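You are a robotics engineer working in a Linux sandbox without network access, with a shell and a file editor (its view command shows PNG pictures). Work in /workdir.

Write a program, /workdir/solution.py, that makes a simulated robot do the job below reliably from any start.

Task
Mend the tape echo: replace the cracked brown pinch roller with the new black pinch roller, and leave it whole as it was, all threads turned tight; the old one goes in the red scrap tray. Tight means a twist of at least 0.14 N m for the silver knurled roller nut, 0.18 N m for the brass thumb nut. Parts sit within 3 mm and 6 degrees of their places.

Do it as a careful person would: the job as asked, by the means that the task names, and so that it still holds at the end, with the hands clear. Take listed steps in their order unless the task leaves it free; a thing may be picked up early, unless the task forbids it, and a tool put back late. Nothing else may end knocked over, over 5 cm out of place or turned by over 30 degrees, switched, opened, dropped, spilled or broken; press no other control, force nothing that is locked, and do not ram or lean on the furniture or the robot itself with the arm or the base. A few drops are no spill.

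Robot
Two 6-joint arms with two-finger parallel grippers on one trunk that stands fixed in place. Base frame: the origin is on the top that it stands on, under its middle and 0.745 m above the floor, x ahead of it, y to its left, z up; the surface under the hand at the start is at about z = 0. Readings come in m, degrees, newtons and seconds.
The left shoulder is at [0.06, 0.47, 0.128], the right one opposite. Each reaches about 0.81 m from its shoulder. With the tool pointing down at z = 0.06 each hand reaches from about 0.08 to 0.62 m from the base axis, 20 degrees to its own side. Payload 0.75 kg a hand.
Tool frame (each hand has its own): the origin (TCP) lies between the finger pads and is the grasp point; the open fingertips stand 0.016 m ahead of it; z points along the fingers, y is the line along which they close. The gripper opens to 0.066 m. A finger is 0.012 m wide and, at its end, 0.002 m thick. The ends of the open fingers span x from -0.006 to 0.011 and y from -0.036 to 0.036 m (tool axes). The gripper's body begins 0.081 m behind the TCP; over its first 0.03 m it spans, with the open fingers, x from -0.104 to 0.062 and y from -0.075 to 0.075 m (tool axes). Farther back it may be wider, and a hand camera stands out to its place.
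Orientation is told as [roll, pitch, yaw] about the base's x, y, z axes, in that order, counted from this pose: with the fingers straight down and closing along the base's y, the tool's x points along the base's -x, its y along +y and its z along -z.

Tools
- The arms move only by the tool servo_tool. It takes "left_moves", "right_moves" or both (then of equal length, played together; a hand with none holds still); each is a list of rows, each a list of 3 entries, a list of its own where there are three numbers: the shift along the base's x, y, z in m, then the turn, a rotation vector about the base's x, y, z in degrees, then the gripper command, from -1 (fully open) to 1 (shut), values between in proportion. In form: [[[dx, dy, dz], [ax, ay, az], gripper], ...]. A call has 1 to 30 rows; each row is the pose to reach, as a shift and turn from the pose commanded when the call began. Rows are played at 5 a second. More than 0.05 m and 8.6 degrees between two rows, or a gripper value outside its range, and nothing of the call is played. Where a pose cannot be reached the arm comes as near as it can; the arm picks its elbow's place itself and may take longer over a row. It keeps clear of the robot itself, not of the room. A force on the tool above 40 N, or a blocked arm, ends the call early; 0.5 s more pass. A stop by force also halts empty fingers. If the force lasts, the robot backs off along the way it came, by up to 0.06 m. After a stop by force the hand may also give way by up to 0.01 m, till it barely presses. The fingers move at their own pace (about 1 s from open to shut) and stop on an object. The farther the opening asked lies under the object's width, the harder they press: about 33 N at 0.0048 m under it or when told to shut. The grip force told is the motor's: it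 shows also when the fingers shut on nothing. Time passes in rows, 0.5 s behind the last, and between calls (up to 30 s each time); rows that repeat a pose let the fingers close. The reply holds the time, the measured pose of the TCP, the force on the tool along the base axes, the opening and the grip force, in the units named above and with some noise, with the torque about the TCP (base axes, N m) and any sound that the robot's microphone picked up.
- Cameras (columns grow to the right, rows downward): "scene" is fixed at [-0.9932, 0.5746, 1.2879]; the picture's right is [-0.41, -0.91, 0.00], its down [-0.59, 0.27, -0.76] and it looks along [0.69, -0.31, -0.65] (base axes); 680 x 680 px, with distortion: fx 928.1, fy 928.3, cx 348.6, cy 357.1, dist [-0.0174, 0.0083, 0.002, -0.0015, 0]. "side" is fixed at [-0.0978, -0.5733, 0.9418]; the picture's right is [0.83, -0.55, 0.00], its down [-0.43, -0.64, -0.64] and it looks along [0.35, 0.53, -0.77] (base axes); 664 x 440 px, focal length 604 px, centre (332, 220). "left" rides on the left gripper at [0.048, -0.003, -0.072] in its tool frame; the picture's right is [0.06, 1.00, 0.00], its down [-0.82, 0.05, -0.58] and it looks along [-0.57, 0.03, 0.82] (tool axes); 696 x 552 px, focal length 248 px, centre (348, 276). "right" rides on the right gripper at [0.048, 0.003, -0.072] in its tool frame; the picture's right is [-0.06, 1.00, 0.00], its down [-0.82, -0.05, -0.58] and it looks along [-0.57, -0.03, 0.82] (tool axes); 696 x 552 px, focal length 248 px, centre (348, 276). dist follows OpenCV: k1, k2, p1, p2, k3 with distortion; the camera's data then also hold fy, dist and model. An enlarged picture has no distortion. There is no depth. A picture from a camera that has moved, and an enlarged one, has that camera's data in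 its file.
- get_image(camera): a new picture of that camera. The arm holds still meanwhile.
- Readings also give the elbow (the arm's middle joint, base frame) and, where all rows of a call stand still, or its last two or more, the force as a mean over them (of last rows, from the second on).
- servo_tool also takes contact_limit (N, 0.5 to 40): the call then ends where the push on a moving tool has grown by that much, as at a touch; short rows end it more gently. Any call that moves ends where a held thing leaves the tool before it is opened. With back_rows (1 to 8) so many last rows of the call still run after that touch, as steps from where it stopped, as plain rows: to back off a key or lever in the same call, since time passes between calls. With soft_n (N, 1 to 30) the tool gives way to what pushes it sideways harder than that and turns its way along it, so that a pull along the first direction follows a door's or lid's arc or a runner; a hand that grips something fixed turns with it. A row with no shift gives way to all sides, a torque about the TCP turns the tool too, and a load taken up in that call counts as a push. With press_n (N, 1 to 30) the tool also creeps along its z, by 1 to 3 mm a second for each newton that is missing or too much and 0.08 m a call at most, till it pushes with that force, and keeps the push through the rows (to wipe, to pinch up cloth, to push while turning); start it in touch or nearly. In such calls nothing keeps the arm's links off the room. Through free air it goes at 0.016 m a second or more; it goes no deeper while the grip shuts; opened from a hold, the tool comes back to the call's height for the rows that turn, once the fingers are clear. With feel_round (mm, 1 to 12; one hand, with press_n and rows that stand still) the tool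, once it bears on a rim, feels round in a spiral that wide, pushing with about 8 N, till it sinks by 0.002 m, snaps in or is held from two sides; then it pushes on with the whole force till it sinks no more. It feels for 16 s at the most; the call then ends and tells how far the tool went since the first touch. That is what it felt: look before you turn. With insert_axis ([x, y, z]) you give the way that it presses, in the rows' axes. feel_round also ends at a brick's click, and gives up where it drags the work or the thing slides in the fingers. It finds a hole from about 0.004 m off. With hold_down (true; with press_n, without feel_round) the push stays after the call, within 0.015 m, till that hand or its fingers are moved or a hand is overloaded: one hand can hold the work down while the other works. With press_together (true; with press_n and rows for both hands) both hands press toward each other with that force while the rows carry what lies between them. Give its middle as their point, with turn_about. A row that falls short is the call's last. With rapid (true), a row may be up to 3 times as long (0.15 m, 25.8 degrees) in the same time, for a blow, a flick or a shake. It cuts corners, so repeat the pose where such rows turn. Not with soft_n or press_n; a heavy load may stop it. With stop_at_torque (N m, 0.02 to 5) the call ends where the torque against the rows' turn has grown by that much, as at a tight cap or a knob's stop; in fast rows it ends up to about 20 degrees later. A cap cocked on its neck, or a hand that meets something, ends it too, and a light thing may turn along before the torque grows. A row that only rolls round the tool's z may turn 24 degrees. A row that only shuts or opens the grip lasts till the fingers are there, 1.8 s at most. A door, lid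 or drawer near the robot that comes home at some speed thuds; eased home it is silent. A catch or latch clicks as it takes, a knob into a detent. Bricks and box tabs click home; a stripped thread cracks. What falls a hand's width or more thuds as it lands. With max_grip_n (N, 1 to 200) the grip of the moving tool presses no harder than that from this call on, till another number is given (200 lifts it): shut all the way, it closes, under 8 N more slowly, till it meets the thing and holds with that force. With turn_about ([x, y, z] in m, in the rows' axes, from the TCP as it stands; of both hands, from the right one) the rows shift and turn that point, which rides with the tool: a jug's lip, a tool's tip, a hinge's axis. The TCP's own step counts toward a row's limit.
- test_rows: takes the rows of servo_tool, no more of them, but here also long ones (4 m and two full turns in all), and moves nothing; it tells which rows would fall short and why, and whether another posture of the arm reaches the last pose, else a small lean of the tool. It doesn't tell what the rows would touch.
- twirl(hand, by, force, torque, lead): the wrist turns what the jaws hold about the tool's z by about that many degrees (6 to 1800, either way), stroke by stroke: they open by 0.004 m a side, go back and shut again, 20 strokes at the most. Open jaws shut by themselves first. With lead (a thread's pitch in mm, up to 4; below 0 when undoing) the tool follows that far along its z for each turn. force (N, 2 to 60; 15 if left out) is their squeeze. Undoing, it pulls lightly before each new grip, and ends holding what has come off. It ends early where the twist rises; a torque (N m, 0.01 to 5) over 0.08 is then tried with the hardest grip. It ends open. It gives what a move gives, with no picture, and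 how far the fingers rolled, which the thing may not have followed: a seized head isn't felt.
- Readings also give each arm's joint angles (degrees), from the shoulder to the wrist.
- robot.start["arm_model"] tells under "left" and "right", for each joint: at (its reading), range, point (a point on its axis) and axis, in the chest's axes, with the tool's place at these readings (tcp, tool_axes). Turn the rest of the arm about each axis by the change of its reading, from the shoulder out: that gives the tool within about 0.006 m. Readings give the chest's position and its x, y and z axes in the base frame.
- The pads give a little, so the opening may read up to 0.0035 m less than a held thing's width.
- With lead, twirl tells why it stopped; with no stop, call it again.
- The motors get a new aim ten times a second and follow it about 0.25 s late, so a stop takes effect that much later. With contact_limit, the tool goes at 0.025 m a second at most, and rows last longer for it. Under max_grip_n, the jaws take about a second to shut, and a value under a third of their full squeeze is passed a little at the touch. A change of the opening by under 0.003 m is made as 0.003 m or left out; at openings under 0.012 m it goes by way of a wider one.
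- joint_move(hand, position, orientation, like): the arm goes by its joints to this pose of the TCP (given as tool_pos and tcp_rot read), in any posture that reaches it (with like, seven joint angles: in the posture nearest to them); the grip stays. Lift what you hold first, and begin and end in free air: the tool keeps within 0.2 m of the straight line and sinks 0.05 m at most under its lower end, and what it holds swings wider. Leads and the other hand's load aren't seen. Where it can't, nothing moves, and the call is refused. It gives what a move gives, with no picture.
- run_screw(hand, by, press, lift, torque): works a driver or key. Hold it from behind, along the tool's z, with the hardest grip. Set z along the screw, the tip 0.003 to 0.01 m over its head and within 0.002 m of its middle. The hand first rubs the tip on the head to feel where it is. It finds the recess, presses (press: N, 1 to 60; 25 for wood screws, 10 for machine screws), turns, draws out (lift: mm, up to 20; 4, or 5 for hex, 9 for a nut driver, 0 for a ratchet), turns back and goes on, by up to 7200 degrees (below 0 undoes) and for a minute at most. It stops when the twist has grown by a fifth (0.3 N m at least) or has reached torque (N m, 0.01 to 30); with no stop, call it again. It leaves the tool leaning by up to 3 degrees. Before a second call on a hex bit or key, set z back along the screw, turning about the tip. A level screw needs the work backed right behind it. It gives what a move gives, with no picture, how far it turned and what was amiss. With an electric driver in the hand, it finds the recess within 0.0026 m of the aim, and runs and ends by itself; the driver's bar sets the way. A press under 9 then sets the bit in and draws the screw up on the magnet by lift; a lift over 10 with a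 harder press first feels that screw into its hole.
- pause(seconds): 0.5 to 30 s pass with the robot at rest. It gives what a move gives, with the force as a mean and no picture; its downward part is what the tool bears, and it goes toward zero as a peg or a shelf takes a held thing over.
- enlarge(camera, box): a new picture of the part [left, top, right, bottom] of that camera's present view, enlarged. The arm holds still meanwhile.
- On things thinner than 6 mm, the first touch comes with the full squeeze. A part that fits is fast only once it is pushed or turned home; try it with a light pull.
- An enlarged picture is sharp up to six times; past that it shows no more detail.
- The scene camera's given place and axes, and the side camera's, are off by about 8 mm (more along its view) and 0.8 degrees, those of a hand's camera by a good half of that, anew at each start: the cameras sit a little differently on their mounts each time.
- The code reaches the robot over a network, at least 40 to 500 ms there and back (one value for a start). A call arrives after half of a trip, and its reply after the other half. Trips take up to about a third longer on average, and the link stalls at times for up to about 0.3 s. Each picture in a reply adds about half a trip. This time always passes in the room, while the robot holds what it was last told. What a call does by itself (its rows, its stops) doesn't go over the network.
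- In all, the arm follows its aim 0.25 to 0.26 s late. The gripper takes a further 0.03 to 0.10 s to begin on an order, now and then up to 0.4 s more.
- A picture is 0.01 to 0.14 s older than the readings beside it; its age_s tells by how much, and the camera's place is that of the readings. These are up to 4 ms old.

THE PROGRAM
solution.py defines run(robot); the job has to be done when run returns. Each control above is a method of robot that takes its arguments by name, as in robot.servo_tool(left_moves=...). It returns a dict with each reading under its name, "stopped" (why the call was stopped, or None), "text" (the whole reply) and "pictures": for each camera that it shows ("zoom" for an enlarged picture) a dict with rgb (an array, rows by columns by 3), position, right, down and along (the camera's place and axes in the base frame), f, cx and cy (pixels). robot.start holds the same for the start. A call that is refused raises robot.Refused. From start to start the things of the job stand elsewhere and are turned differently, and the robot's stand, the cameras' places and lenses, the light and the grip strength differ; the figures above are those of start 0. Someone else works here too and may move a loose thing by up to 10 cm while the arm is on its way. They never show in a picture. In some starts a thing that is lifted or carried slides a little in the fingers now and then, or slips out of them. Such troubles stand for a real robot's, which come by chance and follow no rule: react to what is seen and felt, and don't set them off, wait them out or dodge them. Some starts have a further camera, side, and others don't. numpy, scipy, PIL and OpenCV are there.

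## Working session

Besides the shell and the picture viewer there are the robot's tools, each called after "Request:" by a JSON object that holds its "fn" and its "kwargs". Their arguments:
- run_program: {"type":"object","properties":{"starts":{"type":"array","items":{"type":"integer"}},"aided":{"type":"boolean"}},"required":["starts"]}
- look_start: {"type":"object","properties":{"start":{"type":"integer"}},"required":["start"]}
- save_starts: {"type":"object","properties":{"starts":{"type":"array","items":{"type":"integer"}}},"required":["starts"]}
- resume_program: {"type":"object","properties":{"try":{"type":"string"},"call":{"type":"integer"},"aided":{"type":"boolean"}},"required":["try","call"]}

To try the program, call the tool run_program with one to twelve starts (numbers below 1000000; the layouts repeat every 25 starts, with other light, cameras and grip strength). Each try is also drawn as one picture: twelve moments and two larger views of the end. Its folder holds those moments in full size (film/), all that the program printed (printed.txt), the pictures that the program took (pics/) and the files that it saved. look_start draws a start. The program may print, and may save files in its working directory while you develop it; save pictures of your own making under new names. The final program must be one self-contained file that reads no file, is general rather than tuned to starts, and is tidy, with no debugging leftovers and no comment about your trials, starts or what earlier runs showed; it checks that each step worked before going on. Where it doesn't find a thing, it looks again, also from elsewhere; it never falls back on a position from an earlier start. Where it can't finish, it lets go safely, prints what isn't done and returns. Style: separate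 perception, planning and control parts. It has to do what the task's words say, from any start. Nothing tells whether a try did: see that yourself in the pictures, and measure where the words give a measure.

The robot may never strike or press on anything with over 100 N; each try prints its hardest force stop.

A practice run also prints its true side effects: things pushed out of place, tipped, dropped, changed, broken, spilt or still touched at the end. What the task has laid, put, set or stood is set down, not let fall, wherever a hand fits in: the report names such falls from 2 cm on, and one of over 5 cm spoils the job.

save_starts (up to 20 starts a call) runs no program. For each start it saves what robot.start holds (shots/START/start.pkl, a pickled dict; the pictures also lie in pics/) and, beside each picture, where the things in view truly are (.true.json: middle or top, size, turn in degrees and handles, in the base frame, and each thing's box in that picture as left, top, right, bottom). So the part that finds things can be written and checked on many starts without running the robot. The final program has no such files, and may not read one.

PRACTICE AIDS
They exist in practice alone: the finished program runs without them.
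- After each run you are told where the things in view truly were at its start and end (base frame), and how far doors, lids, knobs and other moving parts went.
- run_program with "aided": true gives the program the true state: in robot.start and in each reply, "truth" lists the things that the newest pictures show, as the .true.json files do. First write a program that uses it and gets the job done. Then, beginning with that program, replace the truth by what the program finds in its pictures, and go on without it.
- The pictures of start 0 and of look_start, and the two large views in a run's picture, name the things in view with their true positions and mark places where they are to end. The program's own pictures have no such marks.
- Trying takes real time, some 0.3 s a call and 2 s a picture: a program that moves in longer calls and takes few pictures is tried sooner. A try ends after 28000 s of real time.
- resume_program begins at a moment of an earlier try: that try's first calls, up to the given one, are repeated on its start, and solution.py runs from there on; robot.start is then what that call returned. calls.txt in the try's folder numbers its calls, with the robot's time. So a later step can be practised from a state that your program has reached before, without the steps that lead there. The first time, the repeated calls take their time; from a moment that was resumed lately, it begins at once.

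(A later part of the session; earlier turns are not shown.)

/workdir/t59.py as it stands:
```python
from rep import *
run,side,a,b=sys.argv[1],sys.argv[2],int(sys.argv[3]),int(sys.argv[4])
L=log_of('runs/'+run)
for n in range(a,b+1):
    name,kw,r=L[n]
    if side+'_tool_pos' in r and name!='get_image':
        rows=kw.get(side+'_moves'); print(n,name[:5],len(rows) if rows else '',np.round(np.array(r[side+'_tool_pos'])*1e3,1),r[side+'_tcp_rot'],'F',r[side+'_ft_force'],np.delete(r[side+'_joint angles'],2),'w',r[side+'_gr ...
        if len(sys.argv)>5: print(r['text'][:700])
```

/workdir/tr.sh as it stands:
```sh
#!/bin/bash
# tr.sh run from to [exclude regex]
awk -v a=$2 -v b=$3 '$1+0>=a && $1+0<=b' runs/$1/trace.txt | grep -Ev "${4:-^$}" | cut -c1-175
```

```bash
cd /workdir && for r in 023_start2 023_start4 023_start1; do echo $r; grep -E "  grip |roll q6|comes_away|=====" runs/$r/trace.txt | grep -v "g0$" | sed -E 's/.*(=====.*)/\n\1\n/; s/^([0-9]+) .*grip .* ([0-9.]+) y.*w([0-9.]+) g([0-9]+)/ G\2:\3(\4)/; s/^([0-9]+) .*roll.*w([0-9.]+) g([0-9]+)/>\2/; s/.*comes_away (.).*/ [\1]/' | tr -d '\n' | sed 's/=====/\n/g' | grep -E "nut" | cut -c1-420; echo; done
```

```text
023_start2
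 3 take off the left brass thumb nut G142.8:27.0(33)>27.0 G145.1:26.7(33)>26.2 G145.9:26.2(18)>25.9 G146.2:26.2(19)>25.9 G147.3:26.5(19)>25.9 G148.5:26.5(20)>26.2 G149.4:26.5(19)>25.9 G151.0:26.7(18)>26.7 [T]
 4 take off the right brass thumb nut G143.4:25.9(33)>25.7 G144.4:26.2(33)>25.9 G145.4:26.7(19)>25.9 G145.7:26.7(18)>25.9 G146.9:26.2(19)>25.9 G149.0:26.5(18)>25.9 G149.6:26.5(19)>25.9 G150.8:26.5(19)>26.2 [T]
 7 take off the silver roller nut G116.7:23.2(33)>23.0 G117.3:22.7(33)>22.7 G118.1:23.2(18)>23.2 G119.0:23.5(19)>23.2 G119.8:23.5(19)>23.2 G120.5:23.5(19)>23.2 G121.9:23.5(17)>23.2 G122.6:23.5(19)>23.2 [T]
 12 fit the silver roller nut G87.9:23.8(33)>23.8 [F] G122.0:24.0(19)>24.0 G121.7:23.2(18)>23.2 G120.3:23.0(18)>23.0 G119.7:23.2(19)>23.2 G119.2:23.5(19)>23.2 G117.9:23.8(19)>23.2 G117.3:23.0(32)>23.0>23.0>23.0>22.7>22.7>22.7
 15 fit the right brass thumb nut G88.1:25.9(32)>25.7 [F] G148.7:26.2(19)>25.9 G148.5:26.2(19)>25.9 G148.0:26.2(18)>25.9 G146.8:26.2(18)>25.9 G146.0:26.2(18)>25.9 G145.2:26.2(18)>26.2 G144.2:25.9(32)>25.9>25.9>25.9>25.9
 16 fit the left brass thumb nut G87.6:26.2(33) G150.9:27.0(19) G151.9:27.0(19)>27.0 [T] G150.9:27.0(19)

023_start4
 3 take off the left brass thumb nut G143.7:25.9(33)>25.9 G145.0:25.6(33)>25.6 G144.4:26.3(19)>25.9 G145.6:26.3(19)>25.9 G147.1:26.6(19)>25.9 G148.1:26.3(19)>25.9 G149.2:26.6(19)>25.9 G150.8:26.6(19)>26.6 [T]
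 4 take off the right brass thumb nut G143.4:26.6(32)>26.6 G144.6:27.0(33)>27.0 G145.6:26.6(19)>26.6 G147.1:26.3(18)>26.3 G148.1:25.9(18)>25.9 G148.7:26.3(19)>25.9 G149.3:26.6(19)>25.9 G150.1:26.3(19)>26.3 [T]
 7 take off the silver roller nut G116.0:23.8(33)>22.7 G116.8:23.0(33)>22.7 G117.4:23.4(20)>23.0 G118.5:23.4(19)>23.0 G119.6:23.8(19)>23.0 G120.7:23.4(18)>23.0 G121.7:23.8(17)>23.0 G122.8:23.4(18)>23.4 [T]
 12 fit the silver roller nut G87.6:23.8(33)>23.8 [F] G121.2:23.8(20)>23.0 G120.9:23.4(18)>23.0 G119.5:23.4(18)>23.0 G118.9:23.4(18)>23.0 G118.7:23.4(18)>23.0 G116.8:23.4(18)>23.0 G116.5:22.7(32)>22.7>22.7>22.7>22.7>22.7>22.7
 15 fit the right brass thumb nut G88.0:25.9(33)>25.9 [F] G149.2:25.9(19)>25.9 G148.5:26.3(18)>25.9 G148.0:26.3(18)>25.9 G147.6:26.3(19)>25.9 G146.7:26.3(19)>25.9 G144.5:26.3(19)>25.9 G144.0:26.3(17)>26.3 G144.0:25.9(32)>25.9>25.9>25.9>25.6>25.6
 16 fit the left brass thumb nut G87.9:26.3(33)>25.9 [F] G149.9:26.3(18)>25.9 G148.1:25.9(18)>25.9 G147.5:26.3(18)>25.9 G146.0:25.9(17)>25.9 G144.9:26.3(18)>25.9 G143.3:26.3(19)>26.3 G142.6:25.6(32)>25.6>25.6>25.6>25.9

023_start1
 3 take off the left brass thumb nut G143.5:26.6(33)>25.6 G145.0:25.9(33)>25.9 G144.4:26.3(20)>25.9 G145.6:26.3(19)>25.9 G146.0:26.6(18)>25.9 G147.5:26.6(19)>25.9 G148.8:26.6(19)>25.9 G149.4:26.6(19)>26.3 [T]
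 4 take off the right brass thumb nut G142.3:27.0(33)>27.0 G144.0:26.6(32)>26.6 G144.8:26.3(19)>26.3 G145.9:25.9(19)>25.9 G147.5:25.9(18)>25.9 G149.1:26.3(18)>25.9 G149.5:26.3(18)>25.9 G150.6:26.3(18)>25.9 [T]
 7 take off the silver roller nut G115.9:23.8(33)>23.8 G117.4:23.4(34)>23.4 G118.4:23.0(18)>23.0 G119.2:23.0(18)>23.0 G120.1:23.4(19)>23.0 G121.4:23.4(17)>23.0 G122.3:23.4(18)>23.0 G123.3:23.4(18)>23.0 [T]
 12 fit the silver roller nut G88.0:23.0(33)>22.7 [F] G122.0:23.0(18)>23.0 G121.3:23.4(19)>23.0 G120.8:23.4(19)>23.0 G120.0:23.4(17)>23.0 G117.4:23.4(19)>23.0 G117.3:23.4(18)>23.0 G117.2:22.7(32)>22.7>22.7>22.7>22.7>22.7>22.7>22.7>22.7>22.7>22.7>22.7>22.7
 15 fit the right brass thumb nut G88.2:25.9(33)>25.9 [T]>25.9 [T]>25.9 [T]>25.6 [T]
```

```bash
cd /workdir && grep -h -B0 -E "lower_to (131.4|104.4)" runs/02[0-3]_*/trace.txt | awk '{print $4,$8,$10}' | tr '\n' ';'; echo; ./tr.sh 023_start2 700 760 "stops so far|nudge|settle|travel" | grep -E "fit_in deck|held" | cut -c1-120; grep calibrate runs/023_start2/trace.txt
```

```text
131.4: 131.4 l0.3);  ;131.4: 130.8 l1.4);  ;104.4: 104.0 l0.8);104.4: 104.0 l0.8);  ;131.4: 131.8 l1.5);  ;131.4: 131.6 l1.2);  ;104.4: 104.2 l1.0);104.4: 104.2 l1.0);  ;131.4: 132.6 l0.4);  ;131.4: 132.6 l0.7);  ;104.4: 104.6 l0.8);  ;104.4: 104.6 l0.8);  ;131.4: 131.8 l1.6);  ;131.4: 131.3 l1.7);  ;131.4: 132.1 l1.8);  ;104.4: 105.7 l0.5);  ;104.4: 104.0 l0.8);  ;131.4: 131.7 l1.0);  ;131.4: 132.2 l0.3);  ;104.4: 104.4 l0.7);  ;104.4: 104.4 l0.7);  ;131.4: 132.1 l1.3);  ;131.4: 131.8 l1.7);  ;131.4: 130.9 l1.4);  ;131.4: 131.9 l2.0);  ;104.4: 104.6 l0.9);  ;104.4: 104.6 l0.9);  ;131.4: 131.9 l1.3);  ;131.4: 131.8 l0.6);  ;104.4: 104.4 l0.3);104.4: 104.4 l0.3);  ;131.4: 132.0 l1.2);  ;131.4: 131.5 l0.8);  ;104.4: 104.9 l0.3);  ;104.4: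 104.9 l0.3);  ;131.4: 132.9 l1.1);  ;131.4: 135.0 l0.9);  ;131.4: 134.0 l0.9);  ;104.4: 104.7 l0.9);  ;104.4: 104.7 l0.9);  ;131.4: 131.8 l1.4);  ;131.4: 132.6 l1.9);
701 1254s   fit_in deck [-1.5 -0.4 0.7 0.4 -0.4 0.2] m125 s0.99 d0.2
704 1258s   fit_in deck [-0.2 0.4 -0.6 -0.7 -0.3 -0.1] m93 s0.96 d0.2
713 1270s  see_load held (0.1 0.3 17.6 y-0 l0.0)
713 1270s  fit_in deck [-0.0 -0.8 -0.2 0.5 -0.0 0.0] m87 s0.98 d0.4
717 1281s  see_load held (0.5 0.6 17.6 y-0 l0.0)
717 1281s  fit_in deck [1.1 -0.3 1.4 -0.5 0.1 -0.3] m149 s0.99 d0.3
717 1281s  fit_in deck [-1.5 -1.8 0.0 -0.0 0.0 -0.0] m20 s1.00 d0.2
719 1284s   see_load held (-0.1 0.6 17.7 y-0 l0.0)
719 1284s   fit_in deck [0.7 0.2 -1.7 0.3 0.9 0.4] m163 s0.90 d0.2
723 1289s   see_load held (0.1 0.6 17.7 y-0 l0.0)
723 1289s   fit_in deck [0.8 -0.1 -0.7 0.2 0.4 -0.1] m140 s0.84 d0.3
726 1292s   see_load held (0.1 0.5 17.7 y-0 l0.0)
726 1292s   fit_in deck [0.1 0.3 -0.1 0.1 0.1 0.1] m149 s0.88 d0.2
735 1305s   see_load held (-0.1 0.3 25.4 y-0 l0.0)
735 1305s   fit_in deck [-1.1 0.5 -0.5 0.2 0.4 0.6] m144 s0.84 d0.2
741 1313s   see_load held (0.1 0.3 25.5 y-0 l0.0)
741 1313s   fit_in deck [0.3 0.2 -0.3 -0.1 0.1 -0.0] m142 s0.84 d0.2
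749 1327s   fit_in deck [-4.6 0.5 3.5 -0.7 -1.1 -0.0] m164 s0.96 d0.4
753 1336s    fit_in deck [0.7 -0.7 -0.5 0.5 -0.4 0.4] m186 s0.86 d0.3
759 1344s    fit_in deck [0.9 -0.2 -1.2 0.1 0.3 -0.3] m158 s0.87 d0.2
18 36s  calibrate [0.1 -0.1 0.3 -0.8 1.2 3.2] [-3.4 0.9 1.5 0.1 0.0 0.3] (221.3 -120.3 -0.1 y36 l0.1)
41 82s  calibrate [-0.1 -0.2 0.0 0.3 -1.2 -1.8] [3.0 -2.1 -1.1 -0.3 -0.0 0.0] (231.9 -118.9 1.2 y36 l0.3)
```

```bash
cd /workdir && ./tr.sh 023_start1 660 830 "stops so far|nudge|settle|travel" | grep -E "fit_in deck|held|lower_to|comes|sight|_note|PRINT" | cut -c1-120; grep calibrate runs/023_start1/trace.txt; cat runs/023_start2/printed.txt | tail -20
```

```text
661 1096s   fit_in deck [-0.5 0.9 -0.2 -0.1 -0.5 0.0] m104 s1.00 d0.3
661 1096s   _note right brass thumb nut (-85.3 -110.7 70.0 y37 l0.0)
664 1099s   fit_in deck [-0.2 0.1 -0.2 -0.0 -0.2 -0.1] m73 s0.96 d0.2
664 1099s   _note right brass thumb nut (-85.0 -110.5 70.0 y37 l0.0)
671 1108s  see_load held (0.6 0.0 18.2 y-0 l0.0)
671 1108s  fit_in deck [-0.3 -0.6 0.5 -0.8 -0.3 -0.1] m72 s0.95 d0.2
675 1117s  see_load held (0.4 0.2 18.3 y-0 l0.0)
675 1117s  fit_in deck [3.0 0.7 1.8 -0.0 0.8 -0.0] m157 s0.93 d0.2
675 1117s  fit_in deck [-0.3 -2.6 -0.0 0.0 -0.0 -0.0] m17 s0.85 d0.2
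675 1117s  sight_pin (-0.3 -78.6 125.0 y-0 l0.0)
677 1119s   see_load held (0.4 0.2 18.3 y-0 l0.0)
677 1119s   fit_in deck [-0.8 0.0 -0.1 0.0 -0.5 0.1] m143 s0.86 d0.2
683 1126s   see_load held (0.4 0.2 18.4 y-0 l0.0)
683 1126s   fit_in deck [-0.3 -0.0 -1.1 -0.1 -0.0 0.0] m142 s0.90 d0.3
686 1130s   see_load held (0.4 0.2 18.4 y-0 l0.0)
686 1130s   fit_in deck [-0.0 0.1 -0.8 -0.1 -0.0 0.0] m150 s0.96 d0.2
691 1137s   lower_to 132.5: load (-0.2 -78.7 133.2 y-180 l1.2)
693 1140s   lower_to 131.4: load (-0.5 -78.4 132.1 y-180 l1.3)
696 1146s   comes_away True r (-0.1 -79.4 155.7 y-126 l0.7) F[2, 3, 1] Mz0.04 w25.9 g33
696 1146s  PRINT Setback: the right brass thumb nut does not take the thread
699 1149s  see_load held (0.4 0.1 18.5 y-0 l0.0)
699 1149s  fit_in deck [-0.0 -1.4 -1.0 1.4 -0.2 0.2] m132 s0.89 d0.4
703 1162s  see_load held (0.3 0.3 18.5 y-0 l0.0)
703 1162s  fit_in deck [2.4 0.7 3.0 -1.2 1.4 -0.4] m146 s0.85 d0.2
703 1162s  fit_in deck [-1.0 0.0 -0.0 -0.0 -0.0 0.0] m17 s0.85 d0.2
703 1162s  sight_pin (-1.3 -78.6 125.0 y-0 l0.0)
705 1164s   see_load held (0.4 0.2 18.5 y-0 l0.0)
705 1164s   fit_in deck [-2.1 -0.3 -0.0 0.1 -1.1 0.2] m147 s0.91 d0.2
711 1172s   see_load held (0.3 0.3 18.6 y-0 l0.0)
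711 1172s   fit_in deck [-0.1 0.4 -0.3 -0.1 -0.1 -0.0] m137 s0.88 d0.2
714 1175s   see_load held (0.3 0.2 18.6 y-0 l0.0)
714 1175s   fit_in deck [-0.1 0.0 0.5 0.1 0.0 0.0] m136 s0.88 d0.2
717 1179s   lower_to 132.5: load (-1.1 -78.8 131.8 y180 l1.7)
717 1179s   lower_to 131.4: load (-1.1 -78.8 131.8 y180 l1.7)
720 1186s   comes_away True r (-1.6 -77.9 155.7 y-126 l0.7) F[1, 1, 1] Mz0.02 w25.9 g33
720 1186s  PRINT Setback: the right brass thumb nut does not take the thread
723 1189s  see_load held (0.9 0.3 18.6 y-0 l0.0)
723 1189s  fit_in deck [0.1 -1.3 -2.8 1.1 -0.2 0.1] m137 s0.89 d0.3
727 1202s  see_load held (0.3 0.2 18.7 y-0 l0.0)
727 1202s  fit_in deck [-0.3 0.7 2.9 -1.1 -0.0 -0.2] m163 s0.96 d0.2
727 1202s  fit_in deck [1.8 0.3 -0.0 -0.0 -0.0 0.0] m20 s1.00 d0.2
727 1202s  sight_pin (0.5 -78.3 125.0 y-0 l0.0)
729 1204s   see_load held (0.3 0.2 18.7 y-0 l0.0)
729 1204s   fit_in deck [0.4 0.2 -0.3 0.0 0.2 0.1] m142 s0.86 d0.2
735 1211s   see_load held (0.3 0.2 18.7 y-0 l0.0)
735 1211s   fit_in deck [-0.1 0.2 -1.3 -0.3 -0.2 0.1] m145 s0.91 d0.2
739 1216s   see_load held (0.2 0.2 18.7 y-0 l0.0)
739 1216s   fit_in deck [-0.0 -0.2 -0.2 0.1 0.0 0.0] m147 s0.94 d0.2
742 1220s   lower_to 132.5: load (0.4 -77.3 136.3 y-180 l1.0)
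745 1223s   see_load held (0.3 0.1 18.7 y-0 l0.0)
745 1223s   fit_in deck [0.2 0.1 1.7 0.2 0.2 0.0] m150 s0.91 d0.2
751 1231s   see_load held (0.2 0.1 18.8 y-0 l0.0)
751 1231s   fit_in deck [-0.4 0.2 -1.7 -0.2 -0.2 -0.1] m143 s0.92 d0.2
757 1238s   see_load held (0.2 0.2 18.8 y-0 l0.0)
757 1238s   fit_in deck [0.2 -0.4 -0.5 -0.0 0.0 0.1] m147 s0.95 d0.2
762 1244s   see_load held (0.2 0.1 18.8 y-0 l0.0)
762 1244s   fit_in deck [-0.1 0.1 -0.2 -0.1 0.0 -0.0] m147 s0.94 d0.2
766 1250s   lower_to 132.5: load (0.0 -77.9 136.1 y180 l1.4)
769 1253s   see_load held (0.2 0.1 18.8 y-0 l0.0)
769 1253s   fit_in deck [0.4 -0.2 2.5 0.3 0.2 0.0] m148 s0.90 d0.2
771 1254s   see_load held (0.2 0.1 18.8 y-0 l0.0)
771 1254s   fit_in deck [-0.3 0.0 -1.9 -0.2 -0.1 -0.0] m149 s0.93 d0.2
777 1262s   see_load held (0.1 0.1 18.9 y-0 l0.0)
777 1262s   fit_in deck [-0.1 0.3 -0.7 -0.2 -0.1 -0.0] m149 s0.95 d0.2
781 1266s   see_load held (0.1 0.1 18.9 y-0 l0.0)
781 1266s   fit_in deck [0.1 -0.0 -0.1 -0.0 0.1 0.0] m149 s0.96 d0.2
785 1273s   lower_to 132.5: load (2.3 -77.6 137.0 y180 l0.5)
788 1275s   see_load held (0.1 0.1 18.9 y-0 l0.0)
788 1275s   fit_in deck [0.2 -0.2 2.5 0.4 0.2 -0.0] m140 s0.86 d0.2
793 1282s   see_load held (0.1 0.0 18.9 y-0 l0.0)
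793 1282s   fit_in deck [0.0 -0.1 0.0 0.0 -0.1 -0.0] m136 s0.87 d0.2
797 1287s   lower_to 132.5: load (-0.1 -77.9 132.9 y180 l1.1)
798 1289s   lower_to 131.4: load (-0.4 -78.0 130.9 y180 l1.4)
801 1295s   comes_away True r (1.0 -79.6 154.1 y-126 l0.7) F[4, 4, 1] Mz-0.01 w25.9 g33
801 1295s  PRINT Setback: the right brass thumb nut does not take the thread
804 1298s  see_load held (0.1 0.1 18.9 y-0 l0.0)
804 1298s  fit_in deck [-0.4 -1.1 -2.8 1.1 -0.1 0.2] m135 s0.89 d0.4
808 1311s  see_load held (0.1 0.1 18.9 y-0 l0.0)
808 1311s  fit_in deck [2.5 0.8 3.1 -1.1 1.3 -0.3] m144 s0.84 d0.3
808 1311s  fit_in deck [-1.5 -0.1 0.0 -0.0 -0.0 -0.0] m16 s0.80 d0.2
808 1311s  sight_pin (0.5 -78.3 125.0 y-0 l0.0)
810 1313s   see_load held (0.1 0.1 18.9 y-0 l0.0)
810 1313s   fit_in deck [-1.8 -0.0 -0.2 0.1 -1.2 0.1] m149 s0.90 d0.2
814 1318s   see_load held (0.7 0.1 18.9 y-0 l0.0)
814 1318s   fit_in deck [-0.4 -0.0 -1.6 -0.3 -0.1 0.0] m143 s0.92 d0.2
817 1321s   see_load held (0.7 0.1 18.9 y-0 l0.0)
817 1321s   fit_in deck [-0.1 -0.2 -0.3 0.1 0.0 -0.0] m146 s0.95 d0.2
823 1330s   lower_to 132.5: load (0.2 -78.2 131.9 y180 l2.0)
823 1330s   lower_to 131.4: load (0.2 -78.2 131.9 y180 l2.0)
825 1334s   comes_away True r (-0.1 -77.9 155.3 y-127 l1.0) F[1, 2, 1] Mz0.00 w25.6 g33
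825 1334s  PRINT Setback: the right brass thumb nut does not take the thread
825 1334s  PRINT NOT DONE fit the right brass thumb nut
829 1344s   see_load held (-0.2 -0.1 18.9 y-0 l0.0)
829 1344s   fit_in deck [-1.6 -0.8 0.2 0.0 -0.3 -0.0] m58 s1.00 d0.2
18 35s  calibrate [-0.0 -0.0 -0.0 -0.9 -3.4 -1.9] [1.5 4.5 3.7 0.3 -0.4 0.1] (313.9 -126.8 0.5 y9 l0.5)
38 77s  calibrate [-0.1 -0.0 -0.1 0.3 0.1 -3.9] [-0.4 0.6 -5.3 0.3 -0.1 -0.4] (299.8 -127.2 0.7 y10 l0.3)
232 Setback: stopped in row 4 (right hand): the force on the tool passed its limit at 43 N (the readings are from 
244 Setback: stopped in row 5 (right hand): the force on the tool passed its limit at 43 N (the readings are from 
743 Setback: the left brass thumb nut slipped out of the fingers
764 Setback: stopped in row 7 (right hand): the held thing left the tool; the commanded pose is now the measured o
806 Setback: the left brass thumb nut slipped out of the fingers
825 Setback: stopped in row 7 (right hand): the held thing left the tool; the commanded pose is now the measured o
825 NOT DONE fit the left brass thumb nut
```

```bash
cd /workdir && ./tr.sh 023_start2 222 258 "fit_in|see_load|stops so far: ., the hardest at 43 N$" | cut -c1-150; python3 t59.py 023_start2 right 224 256 | cut -c1-150
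```

```text
222 429s   <servo_tool>  heard: pop
223 432s   travel 2 (-183.5 -47.5 62.5 y90 l0.5) miss 1.4
225 434s   settle 1 [-0.5 -0.2 -0.5 -0.2 -0.1 0.2]
226 434s   line_up 5 load (-183.3 -48.5 12.5 y-0 l0.2)
232 444s  PRINT Setback: stopped in row 4 (right hand): the force on the tool passed its limit at 43 N (the readings are from after the stop); the com
233 446s  >put (-183.8 -48.7 0.0 y-0 l0.0)
235 449s   travel 2 (-183.9 -47.8 62.5 y90 l0.5) miss 0.5
237 451s   settle 1 [-0.4 -0.1 -0.2 0.2 -0.2 -0.1]
238 451s   line_up 5 load (-183.4 -48.6 12.1 y0 l0.2)
244 461s  PRINT Setback: stopped in row 5 (right hand): the force on the tool passed its limit at 43 N (the readings are from after the stop); the com
245 462s  >put (-183.8 -48.7 0.0 y-0 l0.0)
247 465s   travel 2 (-183.9 -48.0 62.6 y90 l1.4) miss 1.4
249 467s   settle 1 [0.0 -0.4 -0.8 -0.2 0.0 -0.2]
250 467s   line_up 5 load (-183.8 -48.4 12.7 y0 l0.3)
255 476s   advance 5 of 20.7 left 5.9 r (-181.9 -46.1 40.8 y90 l2.5) F[-1, -8, 32] Mz0.01 w46.7 g32
255 476s   lower_to -8.0: load (-181.6 -46.2 -2.1 y0 l1.0)
256 477s   grip r (-181.6 -46.0 38.1 y90 l2.5) F[1, 1, 3] Mz-0.04 w60.8 g0
258 479s   _note head cover (-181.9 -47.0 -1.7 y0 l0.0)
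225 servo 4 [  99.9 -260.3   57.2] [-0.1, -2.2, 128.3] F [0.3, -0.4, -0.5] [ 77.8 -17.8 143.5   1.9  52.9 -51.7] w 0.0467 
227 servo 5 [ 100.1 -259.6   53.3] [-0.1, -2.1, 128.2] F [-0.9, 1.2, -1.6] [ 77.8 -17.1 143.8   2.   51.9 -51.7] w 0.0467 
228 servo 5 [ 100.5 -259.2   49.3] [-0.2, -2.2, 128.2] F [-1.4, -1.6, -0.8] [ 77.8 -16.5 144.2   2.   50.8 -51.7] w 0.0467 
229 servo 5 [ 100.3 -259.8   45. ] [-0.2, -2.2, 128.2] F [1.0, 0.3, -1.3] [ 77.8 -15.9 144.7   2.   49.7 -51.7] w 0.0467 
230 servo 5 [  99.7 -259.2   43.7] [-0.4, -2.3, 128.1] F [-1.3, -3.2, 3.9] [ 77.9 -15.7 144.9   2.   49.  -51.5] w 0.0467 
231 servo 5 [ 100.  -259.    43.6] [-0.3, -2.5, 128.2] F [-0.3, -5.2, 18.4] [ 77.7 -15.7 145.    2.3  48.9 -52. ] w 0.0467 
232 servo 5 [  99.9 -258.9   43.6] [-0.5, -2.4, 128.1] F [-1.4, -2.6, 7.8] [ 77.9 -15.7 145.    1.9  48.8 -51.5] w 0.0467 stopped in row 4 (right hand
233 servo 5 [ 100.4 -257.2   66.5] [-0.9, -2.7, 128.1] F [-0.8, -0.2, -1.8] [ 77.9 -19.1 142.5   1.8  54.3 -51.3] w 0.0467 
234 joint  [ 100.4 -257.1   66.6] [-0.9, -2.7, 128.2] F [0.8, -0.3, -0.7] [ 77.9 -19.1 142.5   1.8  54.3 -51.3] w 0.0467 
235 servo 4 [  99.2 -260.9   64.2] [0.1, -1.7, 128.5] F [0.1, 0.1, 0.3] [ 78.1 -18.7 142.6   1.6  55.1 -51.3] w 0.0467 
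237 servo 4 [ 100.  -260.3   57. ] [-0.2, -2.9, 128.7] F [-0.1, -0.4, -1.0] [ 77.2 -18.2 143.9   2.7  52.3 -53.2] w 0.0467 
239 servo 5 [ 100.3 -260.1   53.1] [-0.3, -2.9, 128.7] F [-0.6, 1.9, 0.5] [ 77.2 -17.6 144.3   2.7  51.3 -53.2] w 0.0467 
240 servo 5 [  99.8 -260.1   49. ] [-0.3, -2.9, 128.7] F [0.6, 0.0, -0.6] [ 77.3 -16.9 144.8   2.7  50.2 -53.2] w 0.0467 
241 servo 5 [  99.8 -260.3   45.2] [-0.3, -2.9, 128.7] F [0.9, 0.2, -0.8] [ 77.3 -16.4 145.2   2.7  49.2 -53.2] w 0.0467 
242 servo 5 [ 100.2 -259.2   43.6] [-0.5, -3.0, 128.6] F [-0.8, -4.1, 8.3] [ 77.3 -16.1 145.3   2.7  48.6 -53. ] w 0.0467 
243 servo 5 [ 100.2 -259.1   43.5] [-0.5, -3.2, 128.6] F [-1.2, -6.7, 15.9] [ 77.2 -16.1 145.4   2.9  48.5 -53.3] w 0.0467 
244 servo 5 [ 100.2 -258.9   43.4] [-0.7, -3.1, 128.5] F [-1.3, -3.1, 8.7] [ 77.4 -16.1 145.4   2.6  48.3 -52.9] w 0.0467 stopped in row 5 (right hand
245 servo 5 [ 100.4 -257.5   64.2] [-0.9, -3.3, 128.6] F [0.3, 1.4, -1.3] [ 77.4 -19.3 143.1   2.5  53.4 -52.6] w 0.0467 
246 joint  [ 100.5 -257.5   64.2] [-0.9, -3.4, 128.6] F [-0.8, 0.6, 0.7] [ 77.4 -19.3 143.1   2.5  53.3 -52.7] w 0.0467 
247 servo 4 [  99.2 -261.9   63.7] [-0.2, -2.8, 128.6] F [-0.5, -0.4, -1.6] [ 77.5 -19.4 143.4   2.5  54.1 -52.6] w 0.0467 
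249 servo 4 [  99.8 -260.6   57.9] [-0.7, -3.4, 128.8] F [-0.5, -2.3, -0.3] [ 77.2 -18.9 144.4   2.8  51.9 -53.3] w 0.0467 
251 servo 4 [  99.8 -260.1   53.2] [-0.7, -3.4, 128.8] F [0.3, 1.8, -0.7] [ 77.2 -18.1 144.7   2.8  50.8 -53.3] w 0.0467 
252 servo 5 [ 100.1 -259.9   48.6] [-0.7, -3.4, 128.7] F [1.4, 2.0, -0.3] [ 77.2 -17.3 145.1   2.8  49.5 -53.3] w 0.0467 
253 servo 5 [ 100.2 -260.6   44.2] [-0.8, -3.3, 128.7] F [0.4, -0.7, 0.4] [ 77.2 -16.7 145.7   2.8  48.3 -53.3] w 0.0467 
254 servo 5 [ 100.3 -258.9   43.3] [-1.1, -3.6, 128.6] F [-0.5, -6.0, 14.4] [ 77.2 -16.5 145.8   2.8  47.7 -53.3] w 0.0467 
255 servo 5 [ 100.4 -258.1   43.1] [-1.2, -3.9, 128.7] F [-0.6, -7.9, 32.4] [ 77.1 -16.5 145.9   3.1  47.4 -53.6] w 0.0467 
256 servo 1 [ 100.6 -257.8   40.4] [-1.2, -3.9, 128.6] F [0.7, 0.9, 2.9] [ 77.1 -16.  146.1   3.1  46.5 -53.6] w 0.0608 
```

```bash
cd /workdir && ./tr.sh 023_start4 372 395 "fit_in deck|see_load" | cut -c1-150; ./tr.sh 023_start4 645 668 "nudge|see_load" | cut -c1-150;  ./tr.sh 023_start12 550 575 "nudge|see_load" | cut -c1-150; ./tr.sh 023_start16 367 390 "nudge|see_load" | cut -c1-150
```

```text
372 660s  grip r (-165.7 -236.8 301.5 y-35 l0.3) F[1, 0, 0] Mz-0.01 w43.6 g0
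372 660s  CHECKPOINT 10
372 660s  ===== 10 fit the new roller
373 663s  travel 1 (306.9 483.9 305.6 y-35 l0.7) miss 0.8
373 663s  >reach_for new roller
374 667s   travel 1 (-245.0 -205.5 75.0 y14 l18.4) miss 2.4
375 667s   fit_in new roller [-1.0 1.2 -0.6 -0.5 0.8 0.0] m93 s0.97 d0.5
375 667s   _note new roller (-258.3 -186.3 9.0 y4 l32.8)
376 669s   settle 1 [-0.2 0.6 0.2 0.1 0.3 0.1]
377 669s   fit_in new roller [0.1 0.1 0.3 0.3 0.0 -0.0] m80 s0.91 d0.4
377 669s   _note new roller (-258.3 -186.3 9.3 y5 l32.9)
378 670s   nudge [-0.7 0.4 -0.5 0.2 0.4 0.2] r (-250.9 -195.7 43.9 y14 l18.2) F[0, 0, -1] Mz-0.01 w43.6 g0
379 672s   nudge [0.1 -0.4 -1.0 0.1 0.0 0.1] r (-251.5 -195.0 44.4 y14 l18.5) F[0, -1, 0] Mz-0.01 w43.6 g0
379 672s   settle 2 [0.1 -0.4 -1.0 0.1 0.0 0.1]
381 675s   <servo_tool>  right hand out of reach, approached as far as the arm can: row 3 (row 3: the arm would meet the robot's body; short by 0.004 
382 676s   <servo_tool>  right hand out of reach, approached as far as the arm can: row 1 (row 1: the arm would meet the robot's body; short by 0.003 
383 676s   <servo_tool>  right hand out of reach, approached as far as the arm can: row 2 (row 2: the arm would meet the robot's body; short by 0.006 
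383 676s   advance 4 of 17.9 left 5.4 r (-253.6 -191.6 32.5 y14 l18.6) F[1, -1, 2] Mz0.06 w43.6 g0
383 676s  PRINT Setback: the fingers met something at the new roller
384 678s  >reach_for new roller
385 681s   travel 1 (-256.9 -211.7 73.4 y5 l21.7) miss 1.8
386 681s   fit_in new roller [-0.6 0.0 -0.4 -0.7 0.3 -0.0] m88 s1.00 d0.6
386 681s   _note new roller (-258.8 -186.2 8.6 y4 l32.2)
391 689s   settle 5 [0.8 -0.8 -4.9 -0.4 -0.3 -0.3]
392 689s   fit_in new roller [0.1 0.0 0.0 0.3 0.1 -0.0] m84 s0.95 d0.4
392 689s   _note new roller (-258.7 -186.1 8.7 y4 l32.4)
646 1082s   travel 2 (4.9 0.0 171.6 y-0 l14.2) miss 1.9
647 1082s   fit_in lid [0.6 0.2 -0.1 -0.4 0.1 -0.0] m104 s0.92 d0.2
647 1082s   fit_in deck [0.0 -0.0 0.2 -0.1 -0.1 -0.1] m83 s1.00 d1.9
652 1089s   settle 5 [0.5 -0.2 -0.6 0.1 0.2 0.0]
653 1089s   fit_in lid [0.0 0.1 -0.1 -0.1 0.1 0.0] m102 s0.90 d0.2
653 1089s   fit_in deck [-0.2 0.2 0.2 0.0 -0.1 -0.0] m73 s0.99 d1.9
653 1089s   line_up 9 load (-0.2 -0.0 90.3 y0 l0.2)
658 1097s   advance 5 of 7.8 left 1.5 r (4.5 -1.2 157.8 y-0 l14.9) F[0, 0, -2] Mz0.04 w55.4 g33
658 1097s   lower_to 82.5: load (-0.8 -1.4 84.1 y0 l0.9)
660 1100s   advance 2 of 14.1 left 0.7 r (4.2 -0.7 144.4 y-0 l14.9) F[4, 4, -1] Mz-0.02 w55.4 g33
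660 1100s   lower_to 70.0: load (-1.0 -0.9 70.7 y0 l0.9)
661 1101s  grip r (4.4 -0.7 144.4 y-0 l14.9) F[1, 1, -1] Mz-0.01 w65.9 g0
663 1103s  fit_in deck [1.4 -0.2 -1.1 0.0 0.6 -0.1] m248 s1.00 d0.2
663 1103s  fit_in lid [-0.1 -1.2 -0.3 0.3 1.6 -0.1] m101 s0.78 d0.3
663 1103s  _note lid (-2.7 -1.8 70.4 y-0 l2.4)
663 1103s  PRINT Setback: the lid is not in its place
664 1105s  >reach_for lid
665 1107s   travel 1 (19.4 -1.4 192.2 y-0 l16.4) miss 1.3
666 1107s   fit_in deck [-1.3 0.2 0.7 -0.1 -0.5 0.1] m138 s1.00 d0.9
666 1107s   fit_in lid [0.0 0.7 -1.2 0.1 -2.2 -0.1] m126 s0.96 d0.3
666 1107s   _note lid (-0.4 -0.9 70.0 y-0 l0.0)
667 1109s   settle 1 [-0.7 0.1 -0.4 -0.1 -0.0 -0.2]
668 1109s   fit_in deck [0.4 -0.3 -0.6 0.2 0.2 -0.0] m188 s0.98 d0.2
668 1109s   fit_in lid [-0.0 0.4 -0.1 -0.4 0.0 0.1] m120 s0.94 d0.2
668 1109s   _note lid (-0.4 -0.5 70.0 y-0 l0.0)
553 927s   settle 5 [-0.2 -0.2 -0.5 0.1 0.6 -0.0]
554 927s   fit_in head cover [-0.0 0.0 0.0 -0.0 -0.1 -0.0] m60 s1.00 d0.1
554 927s   fit_in deck [-0.2 -0.2 -0.1 0.0 0.0 -0.0] m114 s0.98 d0.6
559 934s   settle 5 [0.6 -0.3 -0.4 0.2 0.4 0.1]
560 934s   fit_in head cover [-0.0 0.0 0.0 -0.0 -0.1 -0.0] m59 s0.98 d0.1
560 934s   fit_in deck [-0.2 0.3 0.3 0.0 -0.0 -0.0] m132 s0.99 d0.6
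560 934s   line_up 15 load (-0.4 -0.0 79.7 y-0 l0.5)
564 940s   advance 4 of 7.2 left 2.9 r (-0.3 0.9 116.4 y90 l1.6) F[0, -2, 2] Mz0.00 w46.7 g33
564 940s   lower_to 72.5: load (-0.0 0.4 75.4 y0 l0.7)
566 943s   advance 2 of 2.9 left 1.9 r (-0.2 1.5 115.4 y90 l1.6) F[0, 0, 4] Mz0.01 w46.7 g33
566 943s   lower_to 72.5: load (0.1 1.0 74.4 y0 l0.7)
567 947s  press r (-0.1 3.9 113.6 y90 l1.6) F[0, -3, 30] Mz0.12 w46.9 g33
568 948s  grip r (-0.6 1.8 93.7 y90 l1.1) F[1, 1, 3] Mz0.02 w60.9 g0
570 950s  fit_in deck [0.4 -1.1 -0.1 0.1 0.0 -0.0] m196 s0.98 d0.2
570 950s  fit_in head cover [-0.0 2.5 0.4 -5.7 0.5 -0.5] m74 s1.00 d0.1
570 950s  _note head cover (0.0 3.3 73.1 y-0 l3.6)
570 950s  PRINT Setback: the head cover is not in its place
571 952s  >reach_for head cover
573 954s   travel 2 (-0.3 9.0 164.9 y90 l3.6) miss 0.3
574 954s   fit_in deck [0.1 0.1 -0.4 -0.1 -0.1 0.0] m244 s1.00 d0.3
574 954s   fit_in head cover [0.1 -0.1 0.2 -0.2 0.0 0.0] m73 s0.99 d0.2
574 954s   _note head cover (0.1 3.0 73.3 y-0 l3.8)
575 956s   settle 1 [-0.1 0.5 -0.4 0.0 -0.0 0.0]
367 702s  grip r (189.3 -321.3 298.8 y20 l0.4) F[1, 0, 0] Mz0.02 w43.5 g0
367 702s  CHECKPOINT 10
367 702s  ===== 10 fit the new roller
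368 705s  travel 1 (-168.3 508.3 289.8 y19 l7.7) miss 1.3
368 705s  >reach_for new roller
369 710s   travel 1 (-1.7 98.9 156.7 y90 l0.0) miss 2.7
370 710s   fit_in deck [0.1 -1.1 -0.1 0.0 0.1 -0.0] m206 s1.00 d0.4
370 710s   fit_in new roller [-5.2 2.8 0.2 -1.5 -1.1 0.0] m28 s0.27 d0.8
370 710s   fit_in new roller [2.1 -42.8 -0.6 -7.7 -2.6 -0.0] m36 s0.41 d1.1
370 710s  PRINT Setback: the new roller is not where it was
371 713s  >search new roller
372 715s   travel 1 (-3.8 95.6 227.8 y87 l2.8) miss 3.1
373 715s   fit_in deck [-0.3 -0.4 -0.2 0.1 -0.1 -0.0] m255 s1.00 d0.6
374 715s   fit_in new roller [0.6 6.3 9.5 -33.4 -13.5 -0.0] m42 s0.48 d0.7
375 715s   fit_in new roller [2.9 -1.3 -4.4 -10.3 -24.1 -0.0] m29 s0.33 d1.3
376 715s   fit_in new roller [-3.2 4.5 -5.0 -8.7 -44.7 -0.0] m40 s0.37 d2.0
377 715s   fit_in new roller [-4.5 -1.3 -1.4 -6.3 6.1 -0.0] m57 s0.61 d0.6
378 722s   travel 1 (-43.0 98.0 218.1 y179 l8.5) miss 1.3
379 722s   fit_in deck [0.4 0.1 0.2 0.0 -0.2 0.0] m453 s0.96 d0.4
380 722s   fit_in new roller [-2.5 -3.1 -5.6 0.5 31.2 -0.0] m60 s0.58 d0.7
381 722s   fit_in new roller [-0.3 2.4 11.9 22.2 -9.4 0.0] m38 s0.36 d1.4
382 722s   fit_in new roller [-1.1 7.6 -16.9 2.1 0.6 0.0] m40 s0.43 d0.8
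383 722s   fit_in new roller [-4.1 14.9 43.4 22.5 -22.1 -0.0] m74 s0.69 d0.7
385 734s   travel 2 (39.6 97.5 218.1 y-5 l8.5) miss 3.0
386 734s   fit_in deck [-0.9 1.2 -0.5 -0.1 0.3 0.1] m434 s0.98 d0.4
387 734s   fit_in new roller [-2.9 -4.0 -4.0 3.3 24.4 -0.0] m48 s0.44 d1.3
388 734s   fit_in new roller [0.8 0.7 -0.9 -14.9 10.5 -0.0] m28 s0.32 d1.8
389 734s   fit_in new roller [-0.4 1.1 -2.2 -20.8 13.4 0.0] m50 s0.54 d0.7
390 734s   fit_in new roller [2.0 0.2 4.1 11.8 20.3 -0.0] m33 s0.31 d0.9
```

```bash
cd /workdir && for r in runs/023_start{1,2,4,12,16} runs/021_start{3,9,14,18}; do echo $r; awk '/===== 14/,/===== 15/' $r/trace.txt | grep -E "lower_to 70|fit_in (lid|deck)|_note lid" | tail -4 | cut -c1-110;  grep sight_pin $r/trace.txt | cut -c1-60 | tr '\n' ' '; echo; done; ./tr.sh 023_start16 19 30 "nudge|see_load" | cut -c1-150
```

```text
runs/023_start1
655 1088s   lower_to 70.0: load (-1.6 0.9 69.9 y0 l0.7)
658 1091s  fit_in deck [1.4 0.9 -1.2 -0.2 0.7 0.1] m245 s0.99 d0.2
658 1091s  fit_in lid [-0.2 -1.5 0.6 0.5 1.1 -0.0] m107 s0.82 d0.3
658 1091s  _note lid (-1.2 -0.4 70.0 y0 l0.0)
497 844s  sight_pin (0.0 -24.0 98.0 y-0 l0.0) 675 1117s  sight_pin (-0.3 -78.6 125.0 y-0 l0.0) 703 1162s  sight_pin (-1.3 -78.6 125.0 y-0 l0.0) 727 1202s  sight_pin (0.5 -78.3 125.0 y-0 l0.0) 808 1311s  sight_pin (0.5 -78.3 125.0 y-0 l0.0) 
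runs/023_start2
619 1099s   lower_to 70.0: load (-1.8 -1.6 70.7 y-0 l1.5)
622 1102s  fit_in deck [1.9 2.6 -0.9 -0.7 0.9 0.1] m221 s0.99 d0.3
622 1102s  fit_in lid [-1.2 -1.4 -0.9 1.5 -1.5 -0.3] m127 s0.98 d0.2
622 1102s  _note lid (-1.9 -2.1 70.0 y-0 l0.0)
491 871s  sight_pin (0.0 -24.0 98.0 y-0 l0.0) 640 1131s  sight_pin (0.1 -78.5 125.0 y-0 l0.0) 717 1281s  sight_pin (-1.5 74.2 125.0 y-0 l0.0) 785 1387s  sight_pin (-1.5 74.2 125.0 y-0 l0.0) 
runs/023_start4
700 1152s   lower_to 70.0: load (-0.5 0.3 69.5 y0 l1.3)
703 1155s  fit_in deck [2.0 -1.0 -1.6 0.2 0.8 -0.1] m244 s0.98 d0.2
703 1155s  fit_in lid [-1.4 0.2 0.2 -0.2 -1.7 0.1] m126 s0.96 d0.3
703 1155s  _note lid (-0.6 0.8 70.0 y0 l0.0)
522 871s  sight_pin (0.0 -24.0 98.0 y-0 l0.0) 721 1182s  sight_pin (0.0 -76.0 125.0 y-0 l0.0) 836 1370s  sight_pin (-0.6 77.8 125.0 y-0 l0.0) 
runs/023_start12
630 1040s   lower_to 70.0: load (-0.9 -0.7 70.6 y0 l1.1)
633 1043s  fit_in deck [1.4 1.0 -1.0 -0.2 0.4 0.0] m228 s1.00 d0.2
633 1043s  fit_in lid [-0.4 -1.1 -0.8 1.1 -0.5 -0.2] m124 s0.96 d0.2
633 1043s  _note lid (-0.9 -0.8 70.0 y-0 l0.0)
473 793s  sight_pin (0.0 -24.0 98.0 y-0 l0.0) 649 1069s  sight_pin (-1.0 -76.6 125.0 y-0 l0.0) 725 1202s  sight_pin (-0.8 75.5 125.0 y-0 l0.0) 
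runs/023_start16
621 1105s   lower_to 70.0: load (0.6 1.4 70.5 y0 l0.7)
624 1108s  fit_in deck [-0.5 -2.4 -0.4 0.6 -0.1 -0.1] m247 s0.97 d0.2
624 1108s  fit_in lid [0.1 1.3 -0.9 -1.3 0.8 0.2] m127 s0.96 d0.3
624 1108s  _note lid (0.6 2.0 70.0 y0 l0.0)
484 872s  sight_pin (0.0 -24.5 98.0 y-0 l0.0) 640 1137s  sight_pin (0.9 -75.1 125.0 y-0 l0.0) 726 1289s  sight_pin (0.5 77.3 125.0 y-0 l0.0) 
runs/021_start3
686 1181s   lower_to 70.0: load (0.2 0.9 70.4 y-0 l1.0)
689 1184s  fit_in deck [1.1 1.1 -1.1 -0.3 0.4 0.1] m231 s0.98 d0.2
689 1184s  fit_in lid [-0.6 -0.8 -0.5 0.9 -0.8 0.0] m130 s0.98 d0.2
689 1184s  _note lid (0.1 0.9 70.0 y-0 l0.0)

runs/021_start9
627 1216s   lower_to 70.0: load (0.2 -0.4 70.3 y0 l0.8)
630 1220s  fit_in deck [0.7 1.0 -0.8 -0.2 0.3 0.0] m222 s0.99 d0.2
630 1220s  fit_in lid [-0.6 -0.2 -0.4 0.2 -0.8 -0.0] m123 s0.95 d0.3
630 1220s  _note lid (0.1 -0.1 70.0 y0 l0.0)

runs/021_start14
758 1255s   lower_to 70.0: load (0.3 0.1 70.1 y0 l0.6)
761 1258s  fit_in deck [1.0 0.4 -0.8 -0.2 0.4 0.1] m246 s0.98 d0.2
761 1258s  fit_in lid [-0.6 -0.6 -0.3 0.6 -0.7 -0.0] m124 s0.95 d0.3
761 1258s  _note lid (0.3 -0.3 70.0 y0 l0.0)

runs/021_start18
617 1057s   lower_to 70.0: load (-1.8 0.1 70.5 y-0 l2.0)
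620 1060s  fit_in deck [3.1 1.8 -1.0 -0.4 1.2 0.2] m235 s0.96 d0.3
620 1060s  fit_in lid [-1.9 -1.1 -0.7 1.2 -2.5 0.1] m128 s0.98 d0.3
620 1060s  _note lid (-1.9 -0.4 70.0 y-0 l0.0)

19 39s  grip r (-11.3 -20.4 189.7 y-123 l0.4) F[-1, 0, -1] Mz0.01 w66.0 g0
19 39s  CHECKPOINT 1
19 39s  ===== 1 find the new roller
21 49s  travel 2 (35.7 -76.6 290.2 y20 l14.3) miss 0.7
23 49s  fit_in new roller [2.0 -12.7 18.7 -1.5 2.5 -0.0] m73 s0.68 d0.7
23 49s  _note new roller (-1.7 98.9 88.7 y0 l0.0)
24 53s  travel 1 (226.5 -252.4 291.0 y20 l14.3) miss 0.5
26 56s  travel 1 (231.0 -442.0 291.7 y20 l14.3) miss 1.4
28 57s  grip r (231.6 -440.9 292.1 y20 l14.4) F[3, -1, 3] Mz0.00 w66.0 g0
28 57s  CHECKPOINT 2
28 57s  ===== 2 find the scrap tray
29 59s  travel 1 (187.0 -319.7 301.2 y20 l0.2) miss 1.4
```

```bash
cd /workdir && cat src/b_edges.py
```

```text
# ======================================================================
# Perception: fitting edge models to pictures
# ======================================================================

def line(start, end, step=0.004, trim=0.003):
    """Samples along a straight edge, as rows of point and tangent."""
    start, end = np.array(start, float), np.array(end, float)
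    length = norm(end - start)
    tangent = (end - start) / length
    along = np.linspace(trim, length - trim, max(2, int(length / step)))
    return np.hstack([start + along[:, None] * tangent, np.tile(tangent, (len(along), 1))])


def outline(x0, x1, y0, y1, z, step=0.004, trim=0.003):
    corners = [(x0, y0, z), (x1, y0, z), (x1, y1, z), (x0, y1, z)]
    return np.vstack([line(corners[i - 1], corners[i], step, trim) for i in range(4)])


def ring(centre, radius, count=32):
    angle = np.arange(count) * 2 * np.pi / count
    radial = np.stack([np.cos(angle), np.sin(angle), 0 * angle], 1)
    return np.hstack([centre + radius * radial, np.cross([0, 0, 1.0], radial)])


class Picture:
    """A picture, its camera, and a mask of the pixels that show the room."""

    def __init__(self, data):
        self.rgb = np.asarray(data["rgb"])
        self.image = cv2.GaussianBlur(self.rgb.astype(np.float32), (0, 0), 0.7)
        self.f = float(data["f"])
        self.centre = np.array([data["cx"], data["cy"]]) - 0.5
        u, _, v = np.linalg.svd(np.array([data["right"], data["down"], data["along"]]).T)
        self.told = pose(data["position"], u @ v)
        self.camera = self.told
        self.clear = np.zeros(self.rgb.shape[:2], np.uint8)
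        self.clear[4:-4, 4:-4] = 1

    def pixels(self, seen):
        """Pixels of points given in the camera's frame."""
        return seen[..., :2] / np.maximum(seen[..., 2:], 1e-3) * self.f + self.centre

    def project(self, points):
        return self.pixels(carry(inv(self.camera), points))

    def shows(self, pixels, mask=None):
        mask = self.clear if mask is None else mask
        index = np.round(pixels).astype(int)
        return mask[index[..., 1].clip(0, mask.shape[0] - 1), index[..., 0].clip(0, mask.shape[1] - 1)] > 0

    def colour_at(self, points):
        pixels = self.project(points)
        colours = self.sample(self.image, pixels[None])[0]
        return np.median(colours[self.shows(pixels)] if self.shows(pixels).any() else colours, 0)

    def cover(self, points, margin=4):
        """Masks the convex hull of some points."""
        hull = cv2.convexHull(self.project(points).clip(-20000, 20000).astype(np.int32))
        cv2.fillConvexPoly(self.clear, hull, 0)
        cv2.polylines(self.clear, [hull], True, 0, 2 * margin)

    def sample(self, image, pixels):
        pixels = pixels.astype(np.float32)
        return cv2.remap(image, pixels[..., 0], pixels[..., 1], cv2.INTER_LINEAR)

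    def edge_field(self, blur):
        """Edge strength by direction (doubled angle), evened out between strong and faint edges."""
        image = cv2.GaussianBlur(self.image, (0, 0), 0.7)
        gx, gy = cv2.Sobel(image, -1, 1, 0) / 8, cv2.Sobel(image, -1, 0, 1) / 8
        xx, xy, yy = (gx * gx).sum(2), (gx * gy).sum(2), (gy * gy).sum(2)
        weight = self.clear / (xx + yy + 9)
        return cv2.GaussianBlur(np.dstack([(xx - yy) * weight, 2 * xy * weight]), (0, 0), blur) * blur

    def edges_near(self, pixels, normals, reach):
        """The offset along each normal to the best edge within reach, and that edge's contrast."""
        steps = np.arange(-reach - 1, reach + 1.01, 0.5)
        sideways = normals[:, ::-1] * [-1, 1]
        profile = sum(self.sample(self.image, (pixels + k * sideways)[:, None] + steps[:, None] * normals[:, None])
                      for k in (-1.2, 0, 1.2)) / 3
        slope = np.linalg.norm(profile[:, 2:] - profile[:, :-2], axis=2)
        before, here, after, steps = slope[:, :-2], slope[:, 1:-1], slope[:, 2:], steps[2:-2]
        merit = ((here > before) & (here >= after)) * np.sqrt(here) * np.exp(-0.5 * (steps / reach) ** 2)
        best = (np.arange(len(pixels)), merit.argmax(1))
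        bend = np.minimum(before[best] - 2 * here[best] + after[best], -1e-6)
        fraction = np.clip(0.5 * (before[best] - after[best]) / bend, -1, 1)
        return steps[best[1]] + 0.5 * fraction, np.where(merit[best] > 0, here[best], 0)


class Fit:
    """Fits a model's pose in the camera's frame to the edges of a picture.

    model(eye) gives the edge samples that can be seen from a point of the model's frame.
    spread is the uncertainty of the guess: shifts along and turns about the model's axes,
    the turns taken about the pivot.
    """

    def __init__(self, picture, model, guess, spread, pivot=(0, 0, 0)):
        self.picture, self.model, self.guess = picture, model, guess
        self.spread, self.pivot = np.array(spread, float), np.array(pivot, float)
        self.state = np.zeros(6)
        self.matched, self.share, self.covariance = 0, 0.0, np.diag(self.spread ** 2)

    @property
    def pose(self):
        rotation = turn(self.state[3:])
        return self.guess @ pose(self.pivot + self.state[:3] - rotation @ self.pivot, rotation)

    @property
    def place(self):
        """The model's pose in the frame in which the camera is given."""
        return self.picture.camera @ self.pose

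    def _pixels(self, points, states):
        rotations = Rotation.from_rotvec(states[:, 3:]).as_matrix()
        moved = (points - self.pivot) @ rotations.transpose(0, 2, 1) + self.pivot + states[:, None, :3]
        return self.picture.pixels(carry(self.guess, moved))

    def _samples(self):
        placed = self.pose
        edges = self.model(inv(placed)[:3, 3])
        seen = carry(placed, edges[:, :3])
        pixels = self.picture.pixels(seen)
        tangents = self.picture.pixels(carry(placed, edges[:, :3] + 1e-4 * edges[:, 3:])) - pixels
        tangents /= np.linalg.norm(tangents, axis=1)[:, None] + 1e-12
        keep = (seen[:, 2] > 0.02) & self.picture.shows(pixels)
        return edges[keep, :3], pixels[keep], tangents[keep, ::-1] * [1, -1]

    def search(self, blurs=(4, 4, 3, 3, 2, 2, 1.4, 1.4, 1, 1), crowd=600):
        """Looks for the best pose all over the spread, by evolving a crowd of poses."""
        points, _, normals = self._samples()
        if len(points) < 8:
            return self
        facing = np.stack([normals[:, 0] ** 2 - normals[:, 1] ** 2, 2 * normals[:, 0] * normals[:, 1]], 1)
        random = np.random.default_rng(0)
        states = random.normal(size=(4 * crowd, 6)) * self.spread
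        fields = {blur: self.picture.edge_field(blur) for blur in set(blurs)}
        for blur in blurs:
            merit = (self.picture.sample(fields[blur], self._pixels(points, states)) * facing).sum(2)
            merit = merit.clip(0).mean(1) - 0.003 * ((states / self.spread) ** 2).sum(1)
            best = states[np.argsort(-merit)[:crowd // 8]]
            a, b, c = best[random.integers(len(best), size=(3, crowd))]
            states = np.vstack([best, a + 0.5 * (b - c) + 0.02 * self.spread * random.normal(size=(crowd, 6))])
        self.state = best[0]
        return self

    def refine(self, reaches=(4, 3, 2)):
        """Snaps the model onto the nearest edges and counts the samples that found one."""
        prior = np.diag(self.spread ** -2.0)
        for reach in reaches:
            points, pixels, normals = self._samples()
            expected = len(points)
            if expected < 8:
                self.matched, self.share = 0, 0.0
                return self
            offsets, contrast = self.picture.edges_near(pixels, normals, reach)
            keep = contrast > 2.5
            points, normals, found = points[keep], normals[keep], (pixels + offsets[:, None] * normals)[keep]
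            for step in range(6):
                probes = self.state + np.vstack([np.zeros(6), 1e-6 * np.eye(6)])
                misses = ((self._pixels(points, probes) - found) * normals).sum(2)
                miss, slope = misses[0], (misses[1:] - misses[0]).T / 1e-6
                weight = (1 + (miss / max(0.7, 0.6 * reach * 0.7 ** step)) ** 2) ** -2 * 2
                information = slope.T @ (slope * weight[:, None]) + prior
                self.state = self.state - np.linalg.solve(information, slope.T @ (weight * miss) + prior @ self.state)
        self.matched = int((abs(miss) < 1.0).sum())
        self.share = self.matched / expected
        self.covariance = inv(information)
        return self

    @property
    def doubt(self):
        """How uncertain the pivot's place is after the fit."""
        return float(np.sqrt(np.trace(self.covariance[:3, :3])))
```

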